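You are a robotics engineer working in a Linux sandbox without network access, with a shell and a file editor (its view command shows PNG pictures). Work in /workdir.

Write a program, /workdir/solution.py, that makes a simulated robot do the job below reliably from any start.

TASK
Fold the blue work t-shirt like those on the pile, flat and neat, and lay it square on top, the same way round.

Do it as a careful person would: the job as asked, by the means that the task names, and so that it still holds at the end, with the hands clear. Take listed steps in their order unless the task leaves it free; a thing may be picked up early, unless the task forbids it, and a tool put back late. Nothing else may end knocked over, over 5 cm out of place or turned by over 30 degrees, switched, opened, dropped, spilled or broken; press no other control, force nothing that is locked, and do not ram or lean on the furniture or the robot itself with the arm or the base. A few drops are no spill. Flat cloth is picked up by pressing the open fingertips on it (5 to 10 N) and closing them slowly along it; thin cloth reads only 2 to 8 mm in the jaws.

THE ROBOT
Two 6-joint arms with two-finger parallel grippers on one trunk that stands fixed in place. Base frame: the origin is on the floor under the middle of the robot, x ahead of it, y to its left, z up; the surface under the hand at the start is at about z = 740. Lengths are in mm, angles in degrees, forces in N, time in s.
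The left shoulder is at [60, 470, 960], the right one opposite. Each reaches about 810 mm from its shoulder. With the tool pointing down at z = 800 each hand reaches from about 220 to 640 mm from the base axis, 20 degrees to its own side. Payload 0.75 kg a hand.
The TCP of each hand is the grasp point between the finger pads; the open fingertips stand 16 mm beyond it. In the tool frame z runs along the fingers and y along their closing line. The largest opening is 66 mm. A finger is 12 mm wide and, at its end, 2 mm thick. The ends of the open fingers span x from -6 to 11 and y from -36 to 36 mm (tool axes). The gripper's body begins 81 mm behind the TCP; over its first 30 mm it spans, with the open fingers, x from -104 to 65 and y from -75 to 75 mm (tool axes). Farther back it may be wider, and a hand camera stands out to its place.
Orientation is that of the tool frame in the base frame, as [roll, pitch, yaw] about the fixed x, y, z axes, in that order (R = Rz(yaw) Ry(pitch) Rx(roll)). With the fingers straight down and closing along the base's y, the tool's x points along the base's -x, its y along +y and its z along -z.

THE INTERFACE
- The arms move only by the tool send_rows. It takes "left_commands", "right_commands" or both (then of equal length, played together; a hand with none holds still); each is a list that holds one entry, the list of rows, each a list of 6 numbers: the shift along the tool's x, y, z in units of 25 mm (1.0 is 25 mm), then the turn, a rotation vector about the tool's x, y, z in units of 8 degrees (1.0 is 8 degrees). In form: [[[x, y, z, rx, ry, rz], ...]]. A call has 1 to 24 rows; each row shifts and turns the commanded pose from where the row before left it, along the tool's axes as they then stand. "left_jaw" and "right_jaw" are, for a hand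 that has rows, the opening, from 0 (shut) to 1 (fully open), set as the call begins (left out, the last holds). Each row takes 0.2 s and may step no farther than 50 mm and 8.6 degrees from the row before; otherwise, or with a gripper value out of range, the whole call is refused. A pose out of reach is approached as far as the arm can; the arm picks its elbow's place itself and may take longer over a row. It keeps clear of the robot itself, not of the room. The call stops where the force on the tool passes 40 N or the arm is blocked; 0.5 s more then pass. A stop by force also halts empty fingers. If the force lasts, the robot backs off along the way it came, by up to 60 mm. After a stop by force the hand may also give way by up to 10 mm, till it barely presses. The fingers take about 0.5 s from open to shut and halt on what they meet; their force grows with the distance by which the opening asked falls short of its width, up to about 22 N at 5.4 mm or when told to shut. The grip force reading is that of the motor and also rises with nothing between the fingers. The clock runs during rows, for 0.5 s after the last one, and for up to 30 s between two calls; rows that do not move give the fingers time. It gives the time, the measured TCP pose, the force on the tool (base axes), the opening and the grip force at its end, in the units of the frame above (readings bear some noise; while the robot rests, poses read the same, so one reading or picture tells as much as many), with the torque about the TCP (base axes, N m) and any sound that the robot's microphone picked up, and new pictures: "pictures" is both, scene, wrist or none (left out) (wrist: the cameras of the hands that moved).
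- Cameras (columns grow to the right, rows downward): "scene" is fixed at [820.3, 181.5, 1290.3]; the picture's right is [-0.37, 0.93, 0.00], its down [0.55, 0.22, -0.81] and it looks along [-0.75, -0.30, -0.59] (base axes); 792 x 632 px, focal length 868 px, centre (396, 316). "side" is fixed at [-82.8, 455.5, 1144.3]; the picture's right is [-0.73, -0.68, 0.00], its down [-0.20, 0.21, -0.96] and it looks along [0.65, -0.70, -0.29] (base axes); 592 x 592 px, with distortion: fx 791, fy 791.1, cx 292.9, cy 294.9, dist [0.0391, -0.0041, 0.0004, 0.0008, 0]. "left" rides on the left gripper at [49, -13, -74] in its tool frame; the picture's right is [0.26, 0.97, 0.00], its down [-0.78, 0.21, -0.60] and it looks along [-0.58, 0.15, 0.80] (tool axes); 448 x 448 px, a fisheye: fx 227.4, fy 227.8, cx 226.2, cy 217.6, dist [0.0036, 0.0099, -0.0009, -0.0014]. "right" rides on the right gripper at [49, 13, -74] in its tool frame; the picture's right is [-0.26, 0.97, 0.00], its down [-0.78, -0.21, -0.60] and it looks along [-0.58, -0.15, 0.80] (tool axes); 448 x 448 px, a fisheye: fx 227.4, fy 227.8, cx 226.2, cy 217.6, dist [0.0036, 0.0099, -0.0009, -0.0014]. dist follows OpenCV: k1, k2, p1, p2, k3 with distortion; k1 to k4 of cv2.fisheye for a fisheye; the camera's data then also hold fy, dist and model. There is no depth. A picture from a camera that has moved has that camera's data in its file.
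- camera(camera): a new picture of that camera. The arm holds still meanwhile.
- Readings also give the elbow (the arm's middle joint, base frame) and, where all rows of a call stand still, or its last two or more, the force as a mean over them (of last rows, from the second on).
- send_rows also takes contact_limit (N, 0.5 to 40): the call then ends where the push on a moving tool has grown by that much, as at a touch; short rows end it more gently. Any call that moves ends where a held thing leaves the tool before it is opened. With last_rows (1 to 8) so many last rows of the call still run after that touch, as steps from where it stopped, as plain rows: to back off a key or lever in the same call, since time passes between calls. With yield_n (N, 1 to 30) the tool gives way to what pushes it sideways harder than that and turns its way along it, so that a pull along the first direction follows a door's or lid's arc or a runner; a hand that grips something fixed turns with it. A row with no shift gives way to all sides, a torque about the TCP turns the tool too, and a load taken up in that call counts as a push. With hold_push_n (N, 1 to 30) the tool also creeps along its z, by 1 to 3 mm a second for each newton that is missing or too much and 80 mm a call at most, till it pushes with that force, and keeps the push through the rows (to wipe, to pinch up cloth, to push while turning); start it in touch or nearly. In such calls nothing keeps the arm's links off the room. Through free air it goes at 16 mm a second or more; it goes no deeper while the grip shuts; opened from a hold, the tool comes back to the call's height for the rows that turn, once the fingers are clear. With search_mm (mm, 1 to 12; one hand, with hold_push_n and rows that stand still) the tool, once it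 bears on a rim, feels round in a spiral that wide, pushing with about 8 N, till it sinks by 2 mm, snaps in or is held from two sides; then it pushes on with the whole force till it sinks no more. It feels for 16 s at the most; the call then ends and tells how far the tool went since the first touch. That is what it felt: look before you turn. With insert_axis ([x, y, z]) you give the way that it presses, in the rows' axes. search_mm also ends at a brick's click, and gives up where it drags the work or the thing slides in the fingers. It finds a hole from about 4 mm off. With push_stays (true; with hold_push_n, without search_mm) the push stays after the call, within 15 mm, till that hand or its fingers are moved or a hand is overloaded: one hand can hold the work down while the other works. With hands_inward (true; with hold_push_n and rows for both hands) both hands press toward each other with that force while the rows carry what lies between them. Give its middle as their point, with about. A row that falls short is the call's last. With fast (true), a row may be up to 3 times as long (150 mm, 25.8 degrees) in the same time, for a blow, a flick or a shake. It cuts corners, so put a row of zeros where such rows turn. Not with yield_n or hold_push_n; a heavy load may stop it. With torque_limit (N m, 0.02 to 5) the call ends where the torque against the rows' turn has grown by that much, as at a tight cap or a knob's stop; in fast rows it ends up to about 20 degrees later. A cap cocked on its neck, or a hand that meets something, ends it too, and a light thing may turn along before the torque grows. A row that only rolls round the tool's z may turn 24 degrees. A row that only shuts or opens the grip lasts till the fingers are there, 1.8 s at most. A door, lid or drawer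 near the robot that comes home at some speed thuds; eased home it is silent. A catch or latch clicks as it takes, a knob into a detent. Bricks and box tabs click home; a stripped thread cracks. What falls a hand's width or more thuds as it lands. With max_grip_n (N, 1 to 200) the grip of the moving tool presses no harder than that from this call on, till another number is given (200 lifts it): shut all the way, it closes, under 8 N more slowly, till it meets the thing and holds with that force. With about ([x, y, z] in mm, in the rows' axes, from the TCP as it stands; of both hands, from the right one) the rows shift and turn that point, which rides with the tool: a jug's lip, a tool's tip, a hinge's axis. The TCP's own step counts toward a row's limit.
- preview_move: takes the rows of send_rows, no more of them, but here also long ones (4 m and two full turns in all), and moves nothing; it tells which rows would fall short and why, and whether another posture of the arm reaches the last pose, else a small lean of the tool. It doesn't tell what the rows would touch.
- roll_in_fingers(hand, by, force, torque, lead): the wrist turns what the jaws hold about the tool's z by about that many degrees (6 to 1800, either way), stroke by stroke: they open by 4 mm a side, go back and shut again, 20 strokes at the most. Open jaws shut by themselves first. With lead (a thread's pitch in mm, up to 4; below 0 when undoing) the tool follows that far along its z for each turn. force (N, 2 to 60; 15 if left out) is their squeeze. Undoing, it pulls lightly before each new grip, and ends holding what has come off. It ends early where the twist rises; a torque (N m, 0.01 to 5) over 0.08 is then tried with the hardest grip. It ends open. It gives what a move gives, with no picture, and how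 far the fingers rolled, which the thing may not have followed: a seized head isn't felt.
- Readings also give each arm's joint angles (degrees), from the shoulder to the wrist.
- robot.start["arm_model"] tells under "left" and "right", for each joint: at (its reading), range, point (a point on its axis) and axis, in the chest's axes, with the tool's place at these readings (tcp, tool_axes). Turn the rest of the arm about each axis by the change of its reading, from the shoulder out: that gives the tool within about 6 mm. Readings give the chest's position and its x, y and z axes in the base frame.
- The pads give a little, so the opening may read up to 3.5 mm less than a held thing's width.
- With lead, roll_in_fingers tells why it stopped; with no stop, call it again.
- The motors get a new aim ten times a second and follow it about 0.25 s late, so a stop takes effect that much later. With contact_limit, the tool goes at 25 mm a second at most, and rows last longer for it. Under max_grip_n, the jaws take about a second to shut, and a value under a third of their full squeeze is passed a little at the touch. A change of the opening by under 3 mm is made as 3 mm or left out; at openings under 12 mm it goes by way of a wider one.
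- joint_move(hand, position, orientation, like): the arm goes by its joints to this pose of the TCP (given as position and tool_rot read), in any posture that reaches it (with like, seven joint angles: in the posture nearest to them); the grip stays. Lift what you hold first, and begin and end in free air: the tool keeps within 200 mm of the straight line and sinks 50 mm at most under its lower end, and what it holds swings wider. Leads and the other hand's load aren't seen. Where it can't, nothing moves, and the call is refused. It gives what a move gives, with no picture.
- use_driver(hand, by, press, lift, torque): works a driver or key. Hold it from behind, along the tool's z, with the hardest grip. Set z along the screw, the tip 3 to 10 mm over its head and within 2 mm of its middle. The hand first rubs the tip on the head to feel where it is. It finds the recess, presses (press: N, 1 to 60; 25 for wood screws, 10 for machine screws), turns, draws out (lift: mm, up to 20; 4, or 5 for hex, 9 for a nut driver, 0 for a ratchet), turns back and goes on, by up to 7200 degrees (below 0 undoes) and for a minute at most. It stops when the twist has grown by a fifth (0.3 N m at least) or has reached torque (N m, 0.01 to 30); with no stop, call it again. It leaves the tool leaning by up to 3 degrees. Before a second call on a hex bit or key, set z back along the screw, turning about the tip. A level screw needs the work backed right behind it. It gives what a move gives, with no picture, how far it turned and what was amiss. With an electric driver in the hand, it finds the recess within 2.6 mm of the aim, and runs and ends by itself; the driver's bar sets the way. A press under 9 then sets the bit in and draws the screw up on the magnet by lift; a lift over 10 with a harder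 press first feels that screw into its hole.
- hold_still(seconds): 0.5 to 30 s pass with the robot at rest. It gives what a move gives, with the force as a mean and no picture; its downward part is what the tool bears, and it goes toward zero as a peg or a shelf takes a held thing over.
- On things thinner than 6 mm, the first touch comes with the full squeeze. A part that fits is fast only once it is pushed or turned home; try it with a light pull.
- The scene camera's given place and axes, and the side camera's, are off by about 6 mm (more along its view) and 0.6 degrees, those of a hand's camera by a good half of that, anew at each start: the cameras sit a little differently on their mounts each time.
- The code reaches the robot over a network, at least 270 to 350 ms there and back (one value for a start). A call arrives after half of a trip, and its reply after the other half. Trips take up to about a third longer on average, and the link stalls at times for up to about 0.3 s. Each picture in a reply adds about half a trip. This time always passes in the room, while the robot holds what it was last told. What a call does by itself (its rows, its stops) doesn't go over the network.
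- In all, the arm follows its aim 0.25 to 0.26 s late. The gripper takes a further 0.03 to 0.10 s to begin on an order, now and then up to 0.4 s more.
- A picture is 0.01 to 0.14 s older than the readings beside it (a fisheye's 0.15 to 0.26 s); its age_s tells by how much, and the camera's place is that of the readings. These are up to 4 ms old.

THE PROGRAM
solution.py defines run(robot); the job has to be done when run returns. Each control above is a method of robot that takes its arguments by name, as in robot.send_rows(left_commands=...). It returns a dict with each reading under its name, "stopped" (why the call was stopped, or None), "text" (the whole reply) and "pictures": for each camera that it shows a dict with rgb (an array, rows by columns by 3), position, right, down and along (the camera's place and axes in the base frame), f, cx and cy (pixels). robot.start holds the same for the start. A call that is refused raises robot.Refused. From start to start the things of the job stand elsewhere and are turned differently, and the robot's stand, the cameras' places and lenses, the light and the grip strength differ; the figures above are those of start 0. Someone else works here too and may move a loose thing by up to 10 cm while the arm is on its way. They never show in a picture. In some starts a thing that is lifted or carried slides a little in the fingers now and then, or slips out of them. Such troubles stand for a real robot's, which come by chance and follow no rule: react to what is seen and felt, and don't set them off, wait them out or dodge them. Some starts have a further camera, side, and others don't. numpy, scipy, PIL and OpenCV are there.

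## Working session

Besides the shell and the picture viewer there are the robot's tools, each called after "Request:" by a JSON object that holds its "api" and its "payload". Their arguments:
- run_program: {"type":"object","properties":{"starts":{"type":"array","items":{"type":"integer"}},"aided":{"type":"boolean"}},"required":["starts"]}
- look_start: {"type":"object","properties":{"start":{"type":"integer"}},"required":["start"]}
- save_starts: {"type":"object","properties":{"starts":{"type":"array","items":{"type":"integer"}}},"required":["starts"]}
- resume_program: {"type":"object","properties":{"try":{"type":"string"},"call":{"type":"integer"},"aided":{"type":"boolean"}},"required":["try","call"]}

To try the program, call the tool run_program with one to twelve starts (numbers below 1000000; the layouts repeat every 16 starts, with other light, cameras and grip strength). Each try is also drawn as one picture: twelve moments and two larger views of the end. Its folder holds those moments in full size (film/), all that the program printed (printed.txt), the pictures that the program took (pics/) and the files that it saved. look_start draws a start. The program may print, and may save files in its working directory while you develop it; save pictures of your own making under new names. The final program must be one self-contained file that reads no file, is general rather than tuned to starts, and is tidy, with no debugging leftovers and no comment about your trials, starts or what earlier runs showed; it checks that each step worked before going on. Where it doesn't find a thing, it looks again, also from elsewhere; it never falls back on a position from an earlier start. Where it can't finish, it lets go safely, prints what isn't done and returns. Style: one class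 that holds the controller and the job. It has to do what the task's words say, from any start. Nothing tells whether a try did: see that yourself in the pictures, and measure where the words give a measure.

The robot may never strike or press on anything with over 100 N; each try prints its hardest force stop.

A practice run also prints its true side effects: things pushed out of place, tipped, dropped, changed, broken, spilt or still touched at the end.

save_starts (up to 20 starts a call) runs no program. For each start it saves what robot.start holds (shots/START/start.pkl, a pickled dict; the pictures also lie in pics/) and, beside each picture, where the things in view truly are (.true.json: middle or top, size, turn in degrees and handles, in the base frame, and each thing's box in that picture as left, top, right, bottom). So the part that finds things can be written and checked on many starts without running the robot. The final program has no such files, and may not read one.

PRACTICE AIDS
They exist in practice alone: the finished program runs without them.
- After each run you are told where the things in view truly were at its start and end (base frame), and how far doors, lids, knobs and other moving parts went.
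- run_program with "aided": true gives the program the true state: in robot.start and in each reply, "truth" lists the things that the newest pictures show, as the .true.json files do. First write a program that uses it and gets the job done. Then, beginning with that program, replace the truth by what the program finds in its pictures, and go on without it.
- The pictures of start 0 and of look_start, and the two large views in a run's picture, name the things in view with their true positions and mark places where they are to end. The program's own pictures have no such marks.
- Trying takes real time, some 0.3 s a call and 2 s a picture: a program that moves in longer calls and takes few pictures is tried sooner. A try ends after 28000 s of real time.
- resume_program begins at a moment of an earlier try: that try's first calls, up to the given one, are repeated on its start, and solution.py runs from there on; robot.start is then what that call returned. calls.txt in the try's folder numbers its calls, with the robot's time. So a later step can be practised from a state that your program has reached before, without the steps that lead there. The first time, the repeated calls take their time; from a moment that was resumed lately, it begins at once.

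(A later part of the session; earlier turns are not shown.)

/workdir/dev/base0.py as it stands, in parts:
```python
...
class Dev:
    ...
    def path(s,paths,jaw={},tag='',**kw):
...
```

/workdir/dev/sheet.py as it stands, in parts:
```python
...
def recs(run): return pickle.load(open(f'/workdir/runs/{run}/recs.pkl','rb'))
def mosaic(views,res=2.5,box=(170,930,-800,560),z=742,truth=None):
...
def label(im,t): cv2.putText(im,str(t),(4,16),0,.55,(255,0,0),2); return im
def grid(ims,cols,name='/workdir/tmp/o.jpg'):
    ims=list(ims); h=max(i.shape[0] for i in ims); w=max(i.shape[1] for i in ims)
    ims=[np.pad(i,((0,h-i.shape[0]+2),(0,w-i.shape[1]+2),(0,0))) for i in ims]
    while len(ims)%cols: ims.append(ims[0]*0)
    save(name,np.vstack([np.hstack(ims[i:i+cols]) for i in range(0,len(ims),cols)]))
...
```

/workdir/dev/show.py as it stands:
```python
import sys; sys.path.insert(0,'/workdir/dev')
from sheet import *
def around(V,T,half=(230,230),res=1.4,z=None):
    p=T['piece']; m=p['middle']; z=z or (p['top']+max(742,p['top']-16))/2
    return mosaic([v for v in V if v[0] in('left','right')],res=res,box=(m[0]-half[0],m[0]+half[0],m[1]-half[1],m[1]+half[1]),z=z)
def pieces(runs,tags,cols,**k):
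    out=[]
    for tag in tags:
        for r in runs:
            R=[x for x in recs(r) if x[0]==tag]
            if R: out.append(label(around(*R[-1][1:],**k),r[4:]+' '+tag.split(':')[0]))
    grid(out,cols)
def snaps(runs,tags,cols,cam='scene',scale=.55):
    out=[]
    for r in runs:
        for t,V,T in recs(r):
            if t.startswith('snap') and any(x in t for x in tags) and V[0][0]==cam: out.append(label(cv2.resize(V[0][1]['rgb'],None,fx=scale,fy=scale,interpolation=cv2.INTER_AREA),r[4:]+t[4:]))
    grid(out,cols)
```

View /workdir/tmp/o1.jpg

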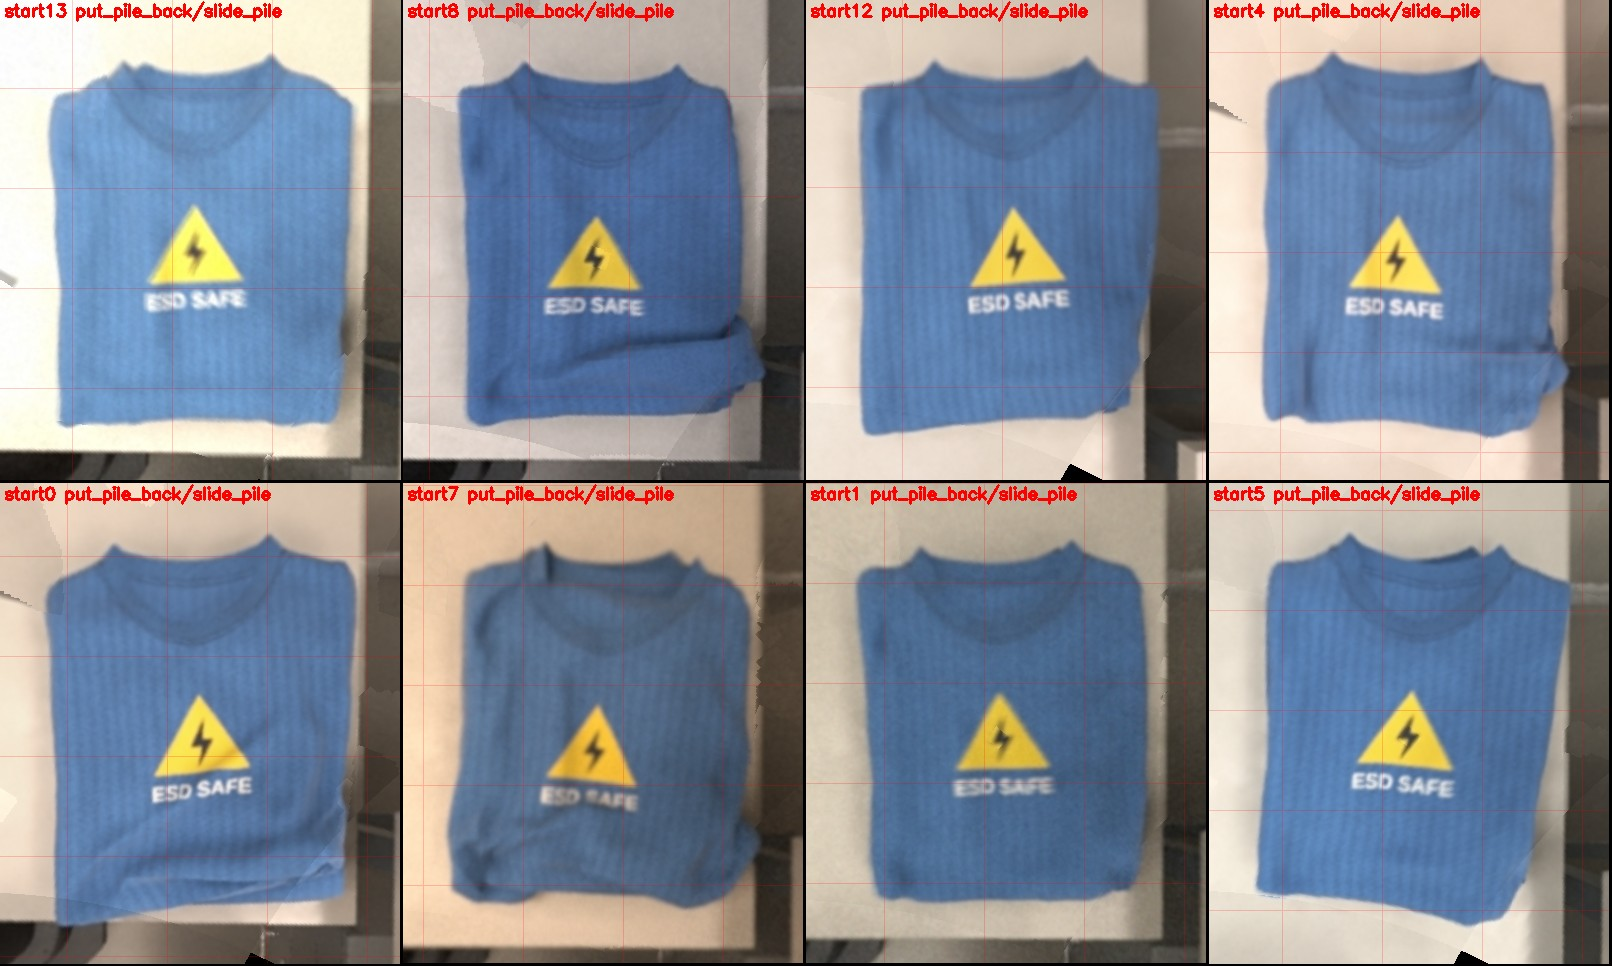

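```bash
cd /workdir; cat > dev/tab3.py <<'E'
import sys,re,ast,numpy as np
np.set_printoptions(precision=0,suppress=True,linewidth=200)
for run in sys.argv[2:]:
    L=[l.rstrip() for l in open(f'/workdir/runs/{sys.argv[1]}_start{run}/log.txt',errors='ignore')]
    print('==',run,[l[2:] for l in L if l.startswith('V ')][0][:0])
    last=max(i for i,l in enumerate(L) if l.startswith('FOUND'))
    for i,l in enumerate(L):
        if not l.startswith('FOUND'): continue
        T={x.split()[1]:ast.literal_eval(x[x.index('{'):]) for x in L[i+1:i+4] if x.startswith('TRUTH')}
        if l.startswith('FOUND fold_across') and 'shirt' in T:
            m=np.array([float(v) for v in re.search(r'mark=\[(.*?)\]',l).group(1).split()]); a=np.radians(float(re.search(r'tri=(\S+)',l).group(1)))
            R=np.array([[np.cos(a),np.sin(a)],[np.sin(a),-np.cos(a)]]); f=lambda p:R@(np.array(p[:2])-m)
            print('   H own(rel print)',*[f(p) for p in T['shirt']['own_corners']],'neck',f(T['shirt']['neck']),'top',T['shirt']['top_z'])
        if (l.startswith(('FOUND :unpatted','FOUND check_fold')) or i==last) and 'upper' in T and 'shirt' in T:
            c=np.array(T['upper']['centre'][:2]); a=np.radians(T['upper']['yaw']+90); R=np.array([[np.cos(a),np.sin(a)],[np.sin(a),-np.cos(a)]])
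            f=lambda p:R@(np.array(p[:2])-c)
            C=sorted((f(p) for p in T['shirt']['corners']),key=lambda q:np.arctan2(q[1],q[0]))
            print(f"  {l[6:16]:10s} BL TL TR BR",*C,'hem',*[f(p) for p in T['shirt']['own_corners'][:2]],'neck',f(T['shirt']['neck']),int(T['shirt']['top_z']),T['shirt'].get('size'),T['shirt'].get('yaw'))
E
python3 dev/tab3.py 019 13 12 1 5 8 4 0 7; grep -m3 TRUTH runs/019_start5/log.txt; cat > /tmp/v.py <<'E'
import sys; sys.path.insert(0,'/workdir/dev')
from show import *
runs=['019_start%d'%k for k in (13,12,1,5,8,4,0,7)]
pieces(runs,['fold_across:shirt'],4,half=(300,260),res=1.3)
E
python3 /tmp/v.py
```

```text
== 13 
   H own(rel print) [ 117. -222.] [128. 227.] [ 85. 181.] [  53. -223.] neck [194.   0.] top 795.0
  :unpatted  BL TL TR BR [-177. -142.] [ 144. -163.] [143. 137.] [-169.  110.] hem [120. -52.] [116.  44.] neck [173. -16.] 835 None None
  check_fold BL TL TR BR [-180. -142.] [ 146. -162.] [141. 137.] [-170.  117.] hem [119. -51.] [115.  45.] neck [173. -15.] 815 None None
  put_pile_b BL TL TR BR [-179. -139.] [ 152. -152.] [141. 141.] [-171.  121.] hem [119. -47.] [115.  50.] neck [173. -10.] 815 None None
== 12 
   H own(rel print) [ 112. -208.] [119. 224.] [ 52. 233.] [  17. -218.] neck [188.  -2.] top 796.0
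  :unpatted  BL TL TR BR [-194. -137.] [ 142. -148.] [151. 144.] [-168.   90.] hem [106. -48.] [125.  39.] neck [161.  -1.] 837 None None
  check_fold BL TL TR BR [-194. -137.] [ 144. -143.] [148. 148.] [-144.  113.] hem [106. -47.] [124.  40.] neck [160.   3.] 829 None None
  put_pile_b BL TL TR BR [-196. -123.] [ 142. -128.] [145. 164.] [-169.  105.] hem [104. -31.] [121.  55.] neck [159.  19.] 829 None None
== 1 
   H own(rel print) [ 147. -207.] [ 88. 167.] [ 44. 272.] [  28. -205.] neck [186.  -8.] top 787.0
  :unpatted  BL TL TR BR [-178. -138.] [ 143. -152.] [140. 123.] [-179.   98.] hem [129. -44.] [79. 13.] neck [159. -10.] 839 None None
  check_fold BL TL TR BR [-178. -138.] [ 143. -151.] [139. 125.] [-179.  100.] hem [129. -44.] [79. 13.] neck [159.  -8.] 823 None None
  put_pile_b BL TL TR BR [-180. -124.] [ 141. -137.] [138. 139.] [-181.  115.] hem [128. -29.] [78. 28.] neck [158.   6.] 823 None None
== 5 
   H own(rel print) [ 143. -202.] [ 90. 236.] [ 79. 294.] [  38. -217.] neck [181.   8.] top 791.0
  :unpatted  BL TL TR BR [-176. -148.] [ 143. -149.] [134. 153.] [-202.   84.] hem [128. -63.] [73. 18.] neck [155.   6.] 826 None None
  check_fold BL TL TR BR [-177. -150.] [ 144. -148.] [131. 154.] [-204.   85.] hem [128. -63.] [73. 17.] neck [155.   7.] 815 None None
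  put_pile_b BL TL TR BR [-182. -132.] [ 139. -131.] [131. 170.] [-206.  105.] hem [124. -46.] [70. 35.] neck [151.  22.] 815 None None
== 8 
   H own(rel print) [ 143. -207.] [ 74. 195.] [ 46. 222.] [  25. -224.] neck [188.  -1.] top 788.0
  :unpatted  BL TL TR BR [-176. -141.] [ 147. -154.] [153. 109.] [-153.  123.] hem [131. -58.] [89. 34.] neck [163. -14.] 849 None None
  check_fold BL TL TR BR [-178. -142.] [ 148. -153.] [146. 114.] [-137.  139.] hem [131. -59.] [89. 34.] neck [160. -11.] 833 None None
  put_pile_b BL TL TR BR [-180. -126.] [ 144. -140.] [146. 128.] [-138.  156.] hem [130. -43.] [88. 50.] neck [160.   4.] 832 None None
== 4 
   H own(rel print) [ 128. -198.] [ 71. 170.] [ 53. 189.] [  22. -220.] neck [192. -10.] top 795.0
  :unpatted  BL TL TR BR [-180. -146.] [ 151. -149.] [147. 119.] [-192.  103.] hem [118. -60.] [77.  3.] neck [165. -14.] 830 None None
  check_fold BL TL TR BR [-182. -149.] [ 151. -147.] [146. 120.] [-195.  101.] hem [118. -59.] [77.  3.] neck [164. -12.] 823 None None
  put_pile_b BL TL TR BR [-184. -136.] [ 140. -145.] [144. 131.] [-197.  114.] hem [115. -48.] [74. 15.] neck [162.  -2.] 823 None None
== 0 
   H own(rel print) [ 116. -195.] [ 81. 177.] [ 59. 243.] [  35. -203.] neck [194.  -5.] top 792.0
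  :unpatted  BL TL TR BR [-186. -150.] [ 140. -170.] [157. 131.] [-137.  100.] hem [115. -75.] [113.  31.] neck [169. -22.] 849 None None
  check_fold BL TL TR BR [-188. -149.] [ 139. -168.] [155. 134.] [-134.  110.] hem [114. -73.] [112.  32.] neck [169. -20.] 839 None None
  put_pile_b BL TL TR BR [-187. -147.] [ 143. -157.] [150. 144.] [-140.  114.] hem [113. -64.] [109.  42.] neck [166. -11.] 839 None None
== 7 
   H own(rel print) [ 133. -209.] [146. 153.] [ 41. 219.] [   8. -225.] neck [180.  -2.] top 784.0
  :unpatted  BL TL TR BR [-177. -144.] [ 133. -143.] [124. 121.] [-155.  128.] hem [117. -32.] [96. 25.] neck [147.   2.] 845 None None
  check_fold BL TL TR BR [-179. -146.] [ 133. -142.] [121. 122.] [-163.  123.] hem [117. -32.] [96. 25.] neck [146.   2.] 827 None None
  put_pile_b BL TL TR BR [-180. -128.] [ 132. -125.] [122. 140.] [-164.  143.] hem [117. -13.] [96. 43.] neck [146.  20.] 827 None None
TRUTH shirt {'centre': [438.0, -94.0, 744.0], 'corners': [[238.0, -464.0, 742.0], [611.0, -453.0, 754.0], [620.0, 168.0, 745.0], [212.0, 127.0, 738.0]], 'top_z': 781.0, 'own_corners': [[238.0, -464.0, 742.0], [605.0, -452.0, 742.0], [695.0, 100.0, 742.0], [211.0, 78.0, 658.0]], 'lies_open': 0.78, 'neck': [445.0, 216.0, 742.0], 't': 22.2}
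TRUTH upper {'centre': [516.0, -625.0, 769.0], 'size': [286.0, 372.0, 20.0], 'yaw': -90.0, 'tilt': 0, 'foot_top_z': [760.0, 779.0], 't': 22.2}
TRUTH lower {'centre': [510.0, -619.0, 750.0], 'size': [286.0, 372.0, 20.0], 'yaw': -92.0, 'tilt': 0, 'foot_top_z': [740.0, 760.0], 't': 22.2}
```

View /workdir/tmp/o.jpg

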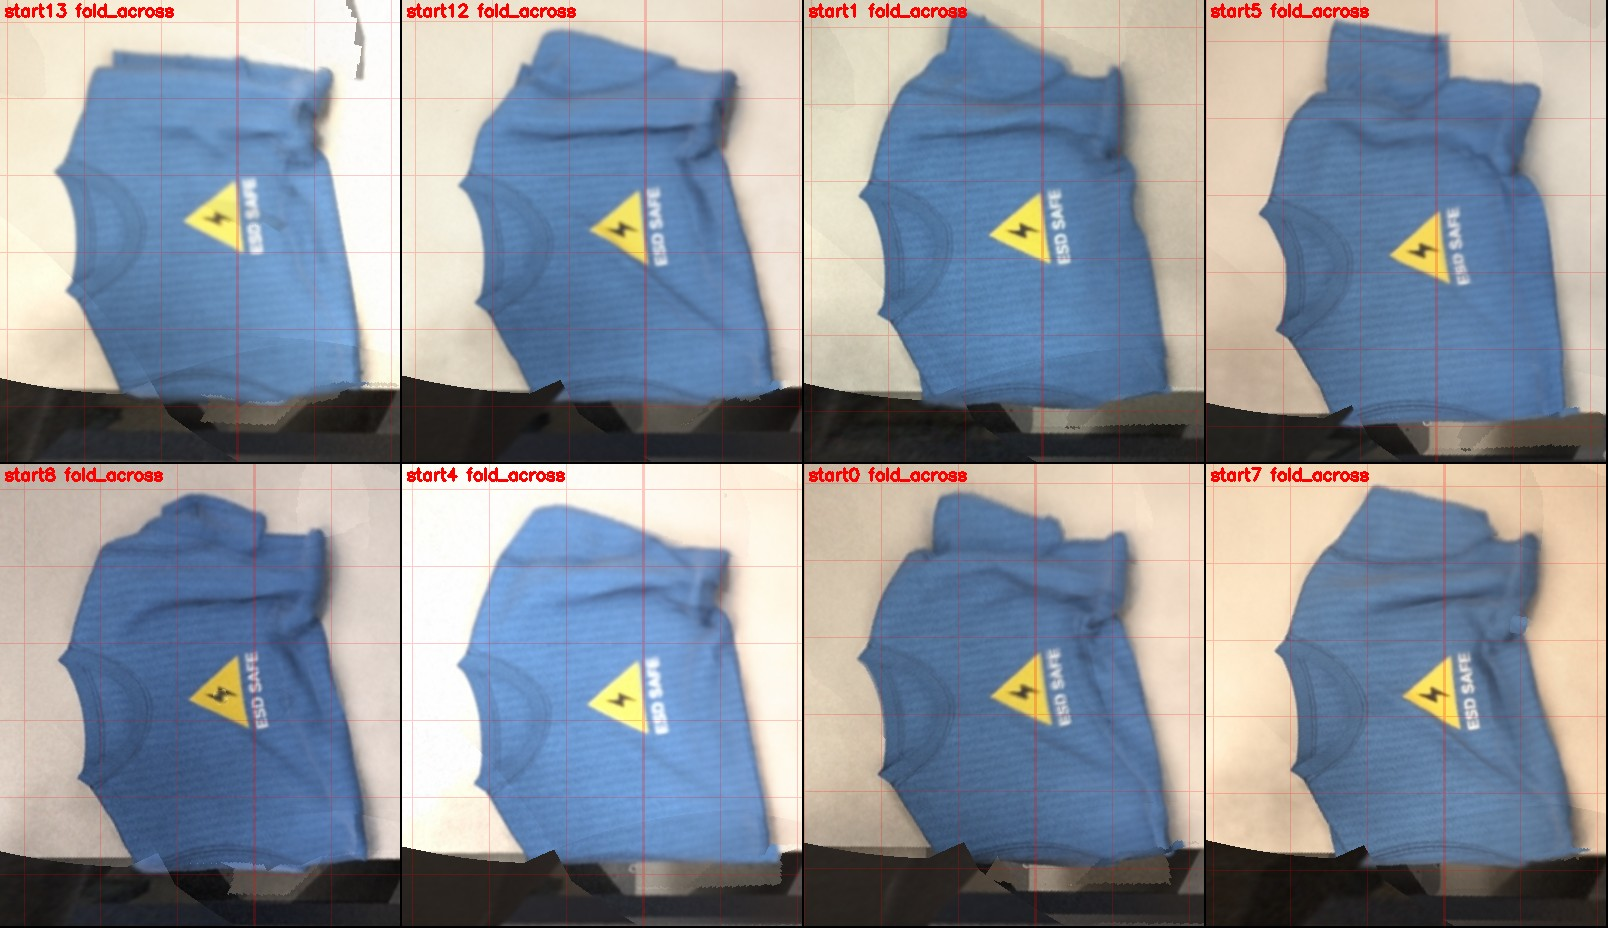

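```bash
cd /workdir; ls runs/019_start1 runs/019_start1/film; python3 -c "
from PIL import Image
print(Image.open('runs/019_start1/film.png').size)
import glob
for f in sorted(glob.glob('runs/019_start1/film/*')): print(f,Image.open(f).size)"; grep -E "fold_across|take_by|draw_aside|fold_sides" runs/019_start1/log.txt | grep tip= | cut -c1-200
```

```text
runs/019_start1:
calls.txt
film
film.png
log.txt
pics
printed.txt
recs.pkl
solution.py

runs/019_start1/film:
00_0s.png
01_19s.png
02_39s.png
03_59s.png
04_78s.png
05_103s.png
06_125s.png
07_150s.png
08_179s.png
09_216s.png
10_257s.png
11_289s.png
(1280, 1000)
runs/019_start1/film/00_0s.png (640, 400)
runs/019_start1/film/01_19s.png (640, 400)
runs/019_start1/film/02_39s.png (640, 400)
runs/019_start1/film/03_59s.png (640, 400)
runs/019_start1/film/04_78s.png (640, 400)
runs/019_start1/film/05_103s.png (640, 400)
runs/019_start1/film/06_125s.png (640, 400)
runs/019_start1/film/07_150s.png (640, 400)
runs/019_start1/film/08_179s.png (640, 400)
runs/019_start1/film/09_216s.png (640, 400)
runs/019_start1/film/10_257s.png (640, 400)
runs/019_start1/film/11_289s.png (640, 400)
fold_across/pinch        #22 t=58.6 r tip=[285.7  16.8 822.4] err=[ 0.  -5.2 -1.1] lean=10 F=[-3.  -9.   0.7] w=65.9 g=0.1 q=[ 42.  69. -14.  67.  66.] 
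fold_across/pinch        #22 t=58.6 l tip=[552.8  22.3 821.8] err=[-4.4 -1.6 -3. ] lean=31 F=[-6.6  7.5  0.8] w=65.9 g=0.0 q=[ 57.  46. -22.  56.  51.] 
fold_across/pinch        #23 t=60.5 r tip=[288.4  22.5 773. ] err=[2.8 0.5 3.5] lean=11 F=[0.4 2.3 2.8] w=65.9 g=0.0 q=[ 47.  70. -14.  61.  68.] 
fold_across/pinch        #23 t=60.5 l tip=[555.7  18.4 773.5] err=[-1.5 -5.4  2.7] lean=32 F=[-1.5  1.2  2.3] w=65.9 g=0.1 q=[ 62.  46. -24.  51.  54.] 
fold_across/pinch        #24 t=62.0 r tip=[288.2  23.1 744.9] err=[5.3 1.5 5.5] lean=11 F=[0.4 1.5 3.9] w=65.9 g=0.0 q=[ 50.  70. -15.  58.  69.] 
fold_across/pinch        #24 t=62.0 l tip=[559.5  24.5 745.4] err=[ 0.8 -4.8  4.6] lean=32 F=[ 1.1 -1.5  2.6] w=65.9 g=0.0 q=[ 64.  46. -25.  48.  56.] 
fold_across/pinch        #25 t=63.1 r tip=[288.9  23.8 744.7] err=[6.  2.3 8.6] lean=11 F=[-1.  -1.6  8.6] w=65.9 g=0.0 q=[ 50.  70. -15.  57.  69.] 
fold_across/pinch        #25 t=63.1 l tip=[559.4  24.7 742.8] err=[ 0.6 -4.5  6.5] lean=32 F=[-7.3  6.4  7.3] w=65.7 g=0.0 q=[ 64.  46. -26.  48.  56.] 
fold_across/pinch        #26 t=66.2 r tip=[289.   24.3 744.2] err=[6.1 2.7 8.2] lean=11 F=[-1.9 -4.8  9. ] w=4.0 g=24.8 q=[ 50.  70. -15.  57.  69.] 
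fold_across/pinch        #26 t=66.2 l tip=[561.5  24.9 742.5] err=[ 2.8 -4.4  6.2] lean=33 F=[0.2 0.3 5.6] w=3.2 g=25.5 q=[ 64.  47. -26.  47.  56.] 
fold_across              #27 t=67.4 l tip=[555.6  27.5 763. ] err=[ -1.6   3.7 -19. ] lean=31 F=[ 5.5 -7.1 -4.9] w=3.2 g=25.7 q=[ 62.  47. -24.  51.  54.] 
fold_across              #27 t=67.4 r tip=[285.7  17.  767.2] err=[  0.1  -5.  -14.8] lean=10 F=[ 2.1  5.9 -4.7] w=4.0 g=24.7 q=[ 48.  70. -14.  62.  67.] 
fold_across              #28 t=71.7 r tip=[ 264.5  249.  1105.2] err=[ 2.5 -1.  -9.3] lean=74 F=[ -4.7 -12.   -3.7] w=4.0 g=24.5 q=[42. 45. 18. 23. 59.] 
fold_across              #28 t=71.7 l tip=[ 602.9  248.9 1099.9] err=[  2.9  -1.1 -14.6] lean=31 F=[12.9 -5.9  4.1] w=3.2 g=25.6 q=[28. 44. -7. 80. 18.] 
fold_across              #29 t=77.8 r tip=[ 264.1 -137.9  756.3] err=[ 2.1  1.6 -1.7] lean=10 F=[ 2.2  5.9 -1.8] w=4.0 g=24.8 q=[ 26. 115. -19.  37.  70.] 
fold_across              #29 t=77.8 l tip=[550.4 -84.7 777.7] err=[-49.6  54.8  19.7] lean=57 F=[ 1.2 -1.6 -0.6] w=3.2 g=25.1 q=[ 67.  47. -62.  25. 102.] 
fold_across/release      #30 t=79.2 l tip=[549.6 -83.1 775.8] err=[-50.4  56.4  17.8] lean=57 F=[-1.9  2.8  2.8] w=20.1 g=0.1 q=[ 67.  47. -60.  26. 100.] 
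fold_across/release      #30 t=79.2 r tip=[ 264.8 -138.4  755.8] err=[ 2.8  1.1 -2.2] lean=10 F=[ 2.   4.9 -1.9] w=19.9 g=0.1 q=[ 26. 115. -19.  36.  70.] 
fold_across/release      #31 t=81.2 l tip=[ 559.9 -104.1  819.6] err=[-40.1  47.4  -8.4] lean=62 F=[ 4.1 -7.  -3.2] w=20.1 g=0.0 q=[ 68.  41. -62.  26. 102.] 
fold_across/release      #31 t=81.2 r tip=[ 262.7 -155.3  821.4] err=[ 0.7 -3.8 -6.6] lean=10 F=[ 0.1 -0.7 -4.8] w=19.9 g=0.1 q=[ 16. 116. -16.  47.  64.] 
fold_across/look         #32 t=85.1 l tip=[ 389.1  107.  1113.1] err=[ 0.7 -3.2 -7.3] lean=14 F=[ 7.7 -8.6  4.2] w=65.9 g=0.2 q=[20. 51.  2. 98. 50.] 
fold_across/look         #32 t=85.1 r tip=[ 440.8 -265.9 1132.6] err=[0.8 0.1 0.8] lean=2 F=[-9.5 -4.6 -7.4] w=65.9 g=0.1 q=[ 19.  46.  -3. 114.  23.] 
fold_across/look         #33 t=88.7 l tip=[ 389.5  110.9 1113.9] err=[ 1.1  0.7 -6.5] lean=13 F=[-1.8  2.1 -4.3] w=65.9 g=0.0 q=[ 20.  50.   1.  98. -15.] 
fold_across/look         #33 t=88.7 r tip=[ 441.5 -266.4 1132.3] err=[ 1.5 -0.5  0.5] lean=2 F=[-3.2 -1.9 -2.7] w=65.9 g=0.1 q=[ 19.  46.  -3. 114. -41.] 
take_by_side/pinch       #35 t=95.3 r tip=[ 318.8 -130.9  835. ] err=[5.3 0.3 5.2] lean=25 F=[1.1 1.1 2.6] w=65.9 g=0.0 q=[ 17. 114.  30.  39. -84.] 
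take_by_side/pinch       #35 t=95.3 l tip=[280.6 107.5 829.8] err=[ 0.7 -3.6  4.9] lean=24 F=[-1.   1.5  1.6] w=65.9 g=0.1 q=[ 38.  77.  -7.  89. 165.] 
take_by_side/pinch       #36 t=97.1 r tip=[ 318.5 -130.4  780.4] err=[4.9 0.8 4.6] lean=25 F=[1.3 1.5 2.9] w=65.9 g=0.0 q=[ 25. 116.  38.  32. -94.] 
take_by_side/pinch       #36 t=97.1 l tip=[281.8 105.4 775.5] err=[ 1.9 -5.7  4.7] lean=24 F=[ 0.5 -0.2  1.8] w=65.9 g=0.1 q=[ 44.  78.  -7.  83. 165.] 
take_by_side/pinch       #37 t=98.6 r tip=[ 314.6 -129.7  750.6] err=[5.9 2.3 4.9] lean=25 F=[ 2.5 -0.2  2.6] w=65.9 g=0.0 q=[  29.  117.   45.   28. -102.] 
take_by_side/pinch       #37 t=98.6 l tip=[279.9 109.7 746.4] err=[ 2.  -7.1  5.5] lean=24 F=[ 0.7 -1.2  3. ] w=65.9 g=0.0 q=[ 47.  79.  -7.  78. 166.] 
take_by_side/pinch       #38 t=99.8 r tip=[ 314.7 -128.8  747.6] err=[6.  3.1 6.4] lean=26 F=[1.  0.  6.8] w=65.9 g=0.4 q=[  29.  117.   47.   28. -103.] 
take_by_side/pinch       #38 t=99.8 l tip=[280.1 109.9 744.9] err=[ 2.2 -6.9  8.2] lean=24 F=[-0.3  0.4  8.5] w=65.9 g=0.0 q=[ 47.  79.  -7.  78. 166.] 
take_by_side/pinch       #39 t=103.0 r tip=[ 314.3 -128.7  747.2] err=[5.7 3.3 5.9] lean=26 F=[ 0.2 -0.7  7.2] w=5.3 g=31.6 q=[  30.  117.   47.   28. -103.] 
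take_by_side/pinch       #39 t=103.0 l tip=[281.  109.9 744.8] err=[ 3.1 -6.9  8. ] lean=24 F=[-1.6  1.8 10.7] w=5.9 g=28.3 q=[ 47.  79.  -7.  78. 166.] 
take_by_side             #40 t=104.3 l tip=[278.7 113.3 754. ] err=[-1.1  2.2 -9.3] lean=26 F=[ 0.8 -1.5 -3.9] w=5.9 g=28.0 q=[ 47.  78.  -7.  81. 166.] 
take_by_side             #40 t=104.3 r tip=[ 311.3 -133.9  760.7] err=[-2.3 -2.7 -7.5] lean=24 F=[ 0.   1.9 -5.1] w=5.3 g=30.6 q=[ 27. 117.  41.  31. -97.] 
draw_aside               #41 t=107.8 l tip=[310.8 384.3 750. ] err=[ 2.2 -4.  -2.3] lean=24 F=[ 4.4 -1.8 -1.8] w=5.7 g=27.0 q=[ 21. 133. -31.  45. 149.] 
draw_aside               #41 t=107.8 r tip=[285.6 146.8 758.3] err=[2.6 1.8 1.1] lean=25 F=[2.1 4.5 2.3] w=5.3 g=31.2 q=[ 60.  49.   6.  48. -26.] 
draw_aside               #42 t=109.2 r tip=[287.2 148.8 749.2] err=[4.2 3.8 6. ] lean=25 F=[-0.6 -0.8  5.3] w=5.1 g=31.5 q=[ 62.  49.   6.  46. -26.] 
draw_aside/release       #43 t=110.7 r tip=[288.3 149.4 749. ] err=[5.3 4.4 5.9] lean=26 F=[1.6 3.5 4.9] w=65.7 g=0.0 q=[ 62.  49.   6.  46. -26.] 
draw_aside/release       #44 t=112.3 r tip=[284.4 140.3 791.7] err=[  1.4  -4.7 -21.5] lean=23 F=[ 2.3  7.4 -3.5] w=65.9 g=0.1 q=[ 56.  50.   5.  52. -25.] 
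fold_sides/pinch         #61 t=165.2 r tip=[291.5 143.4 826.3] err=[ 4.4 -5.4 -3.5] lean=24 F=[ -4.3 -12.2   0.9] w=65.9 g=0.0 q=[ 55.  46.   4.  57. -24.] 
fold_sides/pinch         #62 t=166.6 r tip=[293.7 148.3 777.7] err=[ 6.5 -0.5  1.9] lean=25 F=[0.1 1.1 3.5] w=65.9 g=0.1 q=[ 60.  47.   5.  50. -25.] 
fold_sides/pinch         #63 t=168.1 r tip=[289.3 149.5 749.4] err=[8.7 0.1 3.7] lean=25 F=[-0.9 -2.7  3.8] w=65.9 g=0.1 q=[ 62.  48.   6.  47. -26.] 
fold_sides/pinch         #64 t=169.2 r tip=[289.8 150.6 749. ] err=[9.1 1.3 6.7] lean=25 F=[-3.  -6.4  7.9] w=65.9 g=0.1 q=[ 62.  48.   6.  47. -26.] 
fold_sides/pinch         #65 t=172.4 r tip=[286.4 154.1 748.6] err=[5.8 4.7 6.3] lean=25 F=[-4.  -8.   6.3] w=6.1 g=22.9 q=[ 63.  47.   5.  47. -25.] 
fold_sides               #67 t=183.0 l tip=[ 505.    34.1 1259.9] err=[-3.1  1.4 -2.2] lean=71 F=[-9.   4.5 -6.4] w=5.5 g=27.2 q=[19. 50. 34. 49. 51.] 
fold_sides               #67 t=183.0 r tip=[ 260.3   22.4 1263.6] err=[ 6.6  0.5 -3.4] lean=50 F=[ -1.4 -10.1 -10.2] w=5.5 g=22.2 q=[ 12.  46. -15.  75.  74.] 
fold_sides               #68 t=187.3 l tip=[ 497.8 -153.3 1028.7] err=[-4.9 -3.5  1.7] lean=71 F=[-2.5  1.7  0.8] w=5.5 g=27.3 q=[46. 48.  4. 16. 80.] 
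fold_sides               #68 t=187.3 r tip=[ 253.1 -186.1 1032.6] err=[2.1 1.9 0.7] lean=25 F=[1.4 3.3 2.7] w=5.5 g=21.7 q=[-12. 109. -26.  73.  61.] 
fold_sides               #69 t=192.1 l tip=[502.4  88.9 790.5] err=[-6.6 -9.1 -6.2] lean=24 F=[  6.7 -10.2  -0.7] w=5.3 g=26.4 q=[ 46.  72. -23.  50.  65.] 
fold_sides               #69 t=192.1 r tip=[262.6  83.9 800.6] err=[ 8.1 -3.5 -1. ] lean=26 F=[ -1.5 -13.7   1.3] w=5.5 g=21.1 q=[ 55.  53. -30.  71.  80.] 
fold_sides/release       #70 t=193.4 l tip=[504.6  94.6 788.6] err=[-4.3 -3.4 -8.1] lean=24 F=[ 6.1 -8.1 -1.8] w=19.6 g=0.3 q=[ 46.  72. -24.  50.  65.] 
fold_sides/release       #70 t=193.4 r tip=[259.4  85.3 800.5] err=[ 4.9 -2.  -1.1] lean=26 F=[ -2.1 -11.3   1.7] w=19.6 g=0.0 q=[ 55.  53. -30.  71.  81.] 
fold_sides/release       #71 t=195.2 l tip=[505.5 111.2 849.7] err=[ -3.6   1.2 -16.9] lean=24 F=[ 0.6 -0.6 -4.9] w=19.4 g=0.0 q=[ 38.  72. -21.  57.  60.] 
fold_sides/release       #71 t=195.2 r tip=[258.1  96.4 849.2] err=[  3.4  -2.9 -22.4] lean=25 F=[-0.2  1.2 -4.2] w=19.6 g=0.0 q=[ 56.  40. -28.  82.  75.] 
fold_sides               #72 t=198.1 l tip=[ 382.   378.7 1073.8] err=[ 2.  -1.3 -6.2] lean=1 F=[ 5.2 -1.7  0.8] w=19.4 g=0.1 q=[-4. 89.  2. 97. 18.] 
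```

View /workdir/runs/019_start8/film.png

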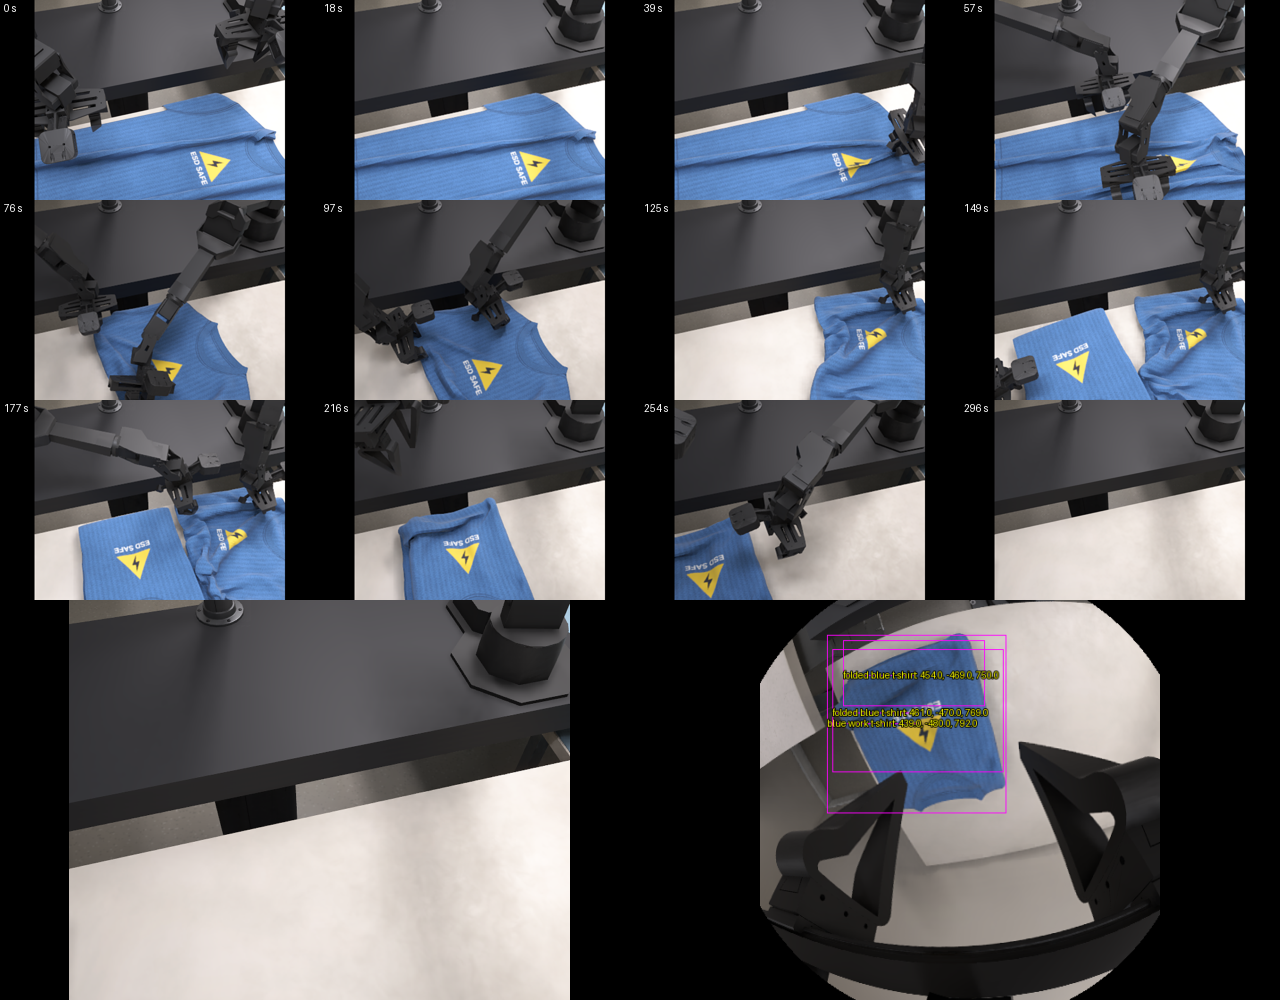

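```bash
cd /workdir; cat > /tmp/v.py <<'E'
import sys; sys.path.insert(0,'/workdir/dev')
from show import *
runs=['019_start%d'%k for k in (13,12,1,5,8,4,0,7)]
out=[]
for r in runs:
    R=[x for x in recs(r) if x[0]=='slide_pile:pile']
    out.append(label(mosaic([v for v in R[-1][1] if v[0] in('left','right')],res=1.3,box=(170,770,-100,420),z=750),r))
grid(out,4)
E
python3 /tmp/v.py
```

```text
(no output)
```

View /workdir/tmp/o.jpg

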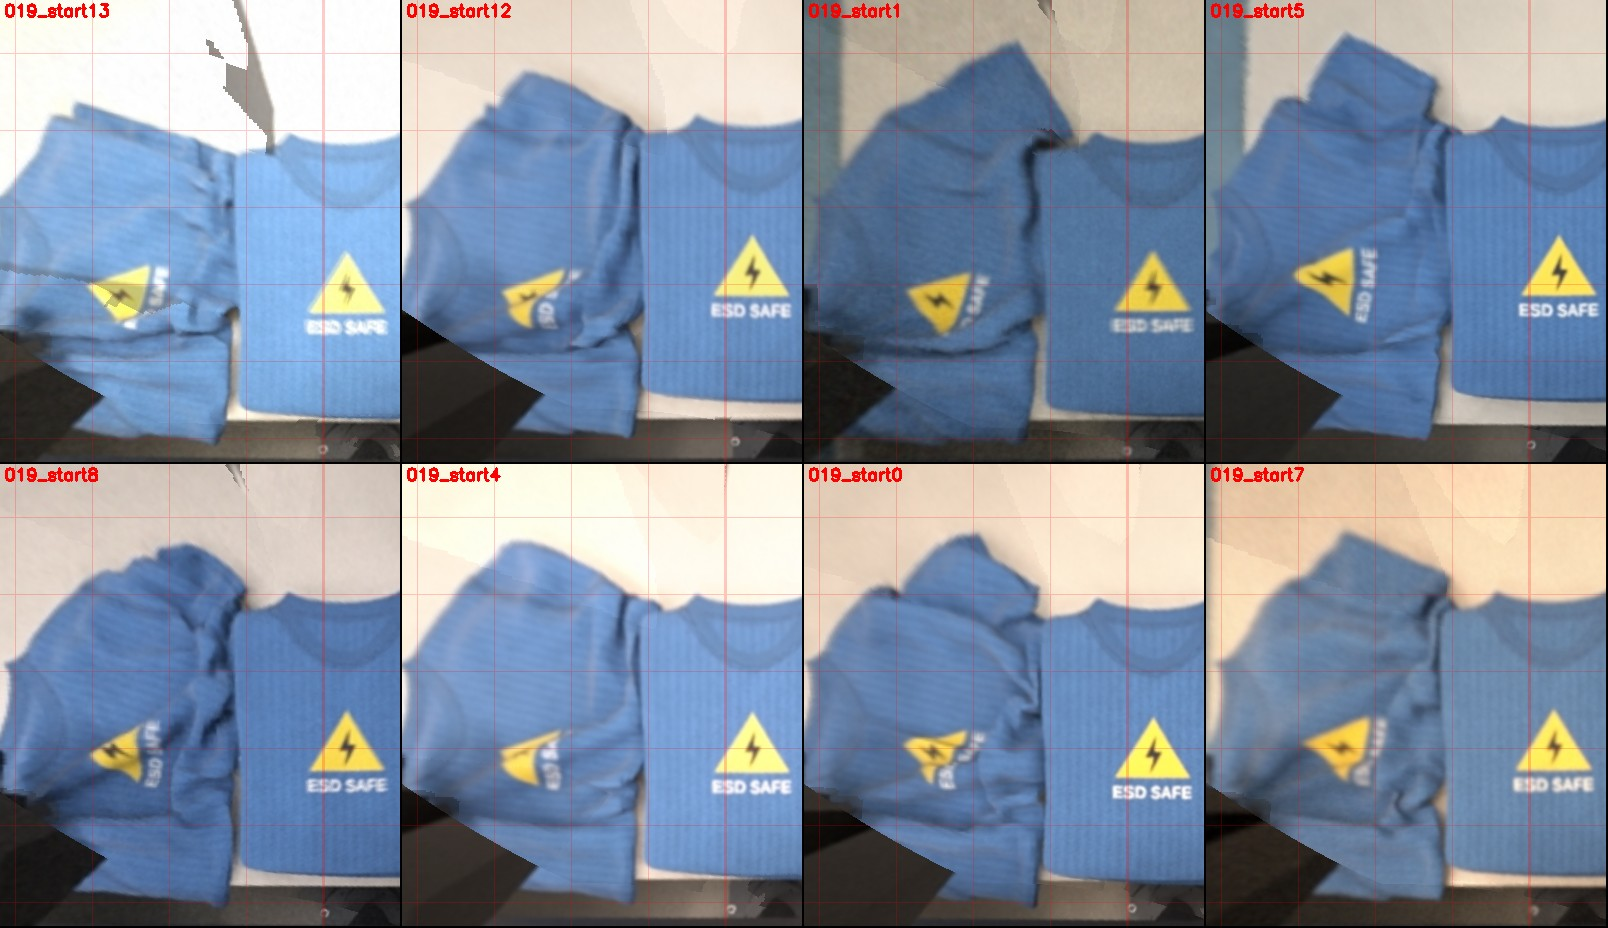

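```bash
cd /workdir; cat dev/mk.sh; cat > dev/mk2.py <<'E'
"""states before fold_sides of given runs -> dev/states.py"""
import sys,re,ast,numpy as np
out={}
for run in sys.argv[1:]:
    L=[l.rstrip() for l in open(f'/workdir/runs/{run}/log.txt',errors='ignore')]
    ev=lambda l: eval(l[l.index('{'):],{'np':np})
    S=[ev(l) for l in L if l.startswith('STATE slide_pile:pile')][-1]
    S['pile']=[ev(l) for l in L if l.startswith('STATE survey:pile')][0]['pieces']['last']
    H=[ev(l) for l in L if l.startswith('STATE fold_across:shirt')][-1]['pieces']['last']
    def goal(l):
        t,e=[np.array(x.split(),float) for x in re.search(r'tip=\[(.*?)\] err=\[(.*?)\]',l).groups()]; return t,t-e
    g={l.split()[3]:goal(l)[1] for l in L if l.startswith('take_by_side ')}
    d=(g['l']-g['r'])[:2]; span=np.linalg.norm(d); up=d/span
    low=(g['r'][:2]-H['mark'])@up-22
    tips=[np.array(x.replace(',',' ').split(),float) for x in re.findall(r'array\(\[(.*?)\]',[l for l in L if l.startswith('NOTE collar')][-1])]
    high=max(t[0] for t in tips)+3
    start=goal([l for l in L if l.startswith('draw_aside ') and ' r tip' in l][-1])[0][:2]
    S['hold']=dict(start=start.tolist(),angle=84,span=float(span),middle=float((high-low)/2-22))
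    out[round(S['t'],1)]=S; print(run,'call',S['call'],'t',S['t'],S['hold'],'low',low,'high',high)
open('/workdir/dev/states.py','w').write('STATES='+repr(out)+'\n')
E
python3 dev/mk2.py 019_start{13,12,1,5,8,4,0,7}; sed -n 60,70p runs/019_start8/calls.txt | cut -c1-150
```

```text
# usage: mk.sh RUN TAG EXP  -> solution.py that restores the last STATE line with that tag
cd /workdir; cat dev/core.py dev/see.py dev/job.py dev/devx.py > solution.py
L=$(grep -a "^STATE $2 " runs/$1/log.txt | tail -1 | sed "s/^[^{]*//")
echo "S=$L" >> solution.py
if [ -e shots/${1#*_start}/pics/000_side.png ]; then echo "CAMS={'scene','side'}" >> solution.py; else echo "CAMS={'scene'}" >> solution.py; fi
cat dev/$3.py >> solution.py
echo "$L" | cut -c1-30; python3 -m py_compile solution.py
019_start13 call 47 t 127.2 {'start': [285.0, 149.6], 'angle': 84, 'span': 251.23027285739272, 'middle': 162.31198805987654} low -163.0239761197531 high 205.6
019_start12 call 65 t 173.0 {'start': [287.0, 147.0], 'angle': 84, 'span': 260.24008146325195, 'middle': 167.7990217447277} low -171.29804348945538 high 208.3
019_start1 call 59 t 161.2 {'start': [287.2, 148.8], 'angle': 84, 'span': 244.64613219914187, 'middle': 159.62937618462786} low -157.1587523692557 high 206.1
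019_start5 call 66 t 182.8 {'start': [291.8, 147.1], 'angle': 84, 'span': 246.00294713681788, 'middle': 160.53174437805006} low -158.66348875610012 high 206.4
019_start8 call 64 t 173.1 {'start': [288.2, 148.5], 'angle': 84, 'span': 240.71414582446127, 'middle': 157.38079484043823} low -154.36158968087645 high 204.4
019_start4 call 65 t 176.0 {'start': [286.1, 147.3], 'angle': 84, 'span': 249.72260610525433, 'middle': 162.16039956306156} low -160.92079912612311 high 207.4
019_start0 call 61 t 162.5 {'start': [286.7, 147.3], 'angle': 84, 'span': 246.1215350187789, 'middle': 160.22557461289557} low -156.9511492257911 high 207.5
019_start7 call 67 t 175.3 {'start': [289.2, 147.4], 'angle': 84, 'span': 236.56018261744728, 'middle': 155.28972320651243} low -154.27944641302486 high 200.3
60 162.8 s send_rows
61 164.8 s send_rows
62 167.1 s send_rows
63 169.8 s send_rows
64 173.1 s send_rows
65 173.8 s preview_move
66 176.9 s send_rows
67 178.1 s send_rows
68 179.5 s send_rows
69 180.5 s send_rows
70 181.5 s send_rows
```

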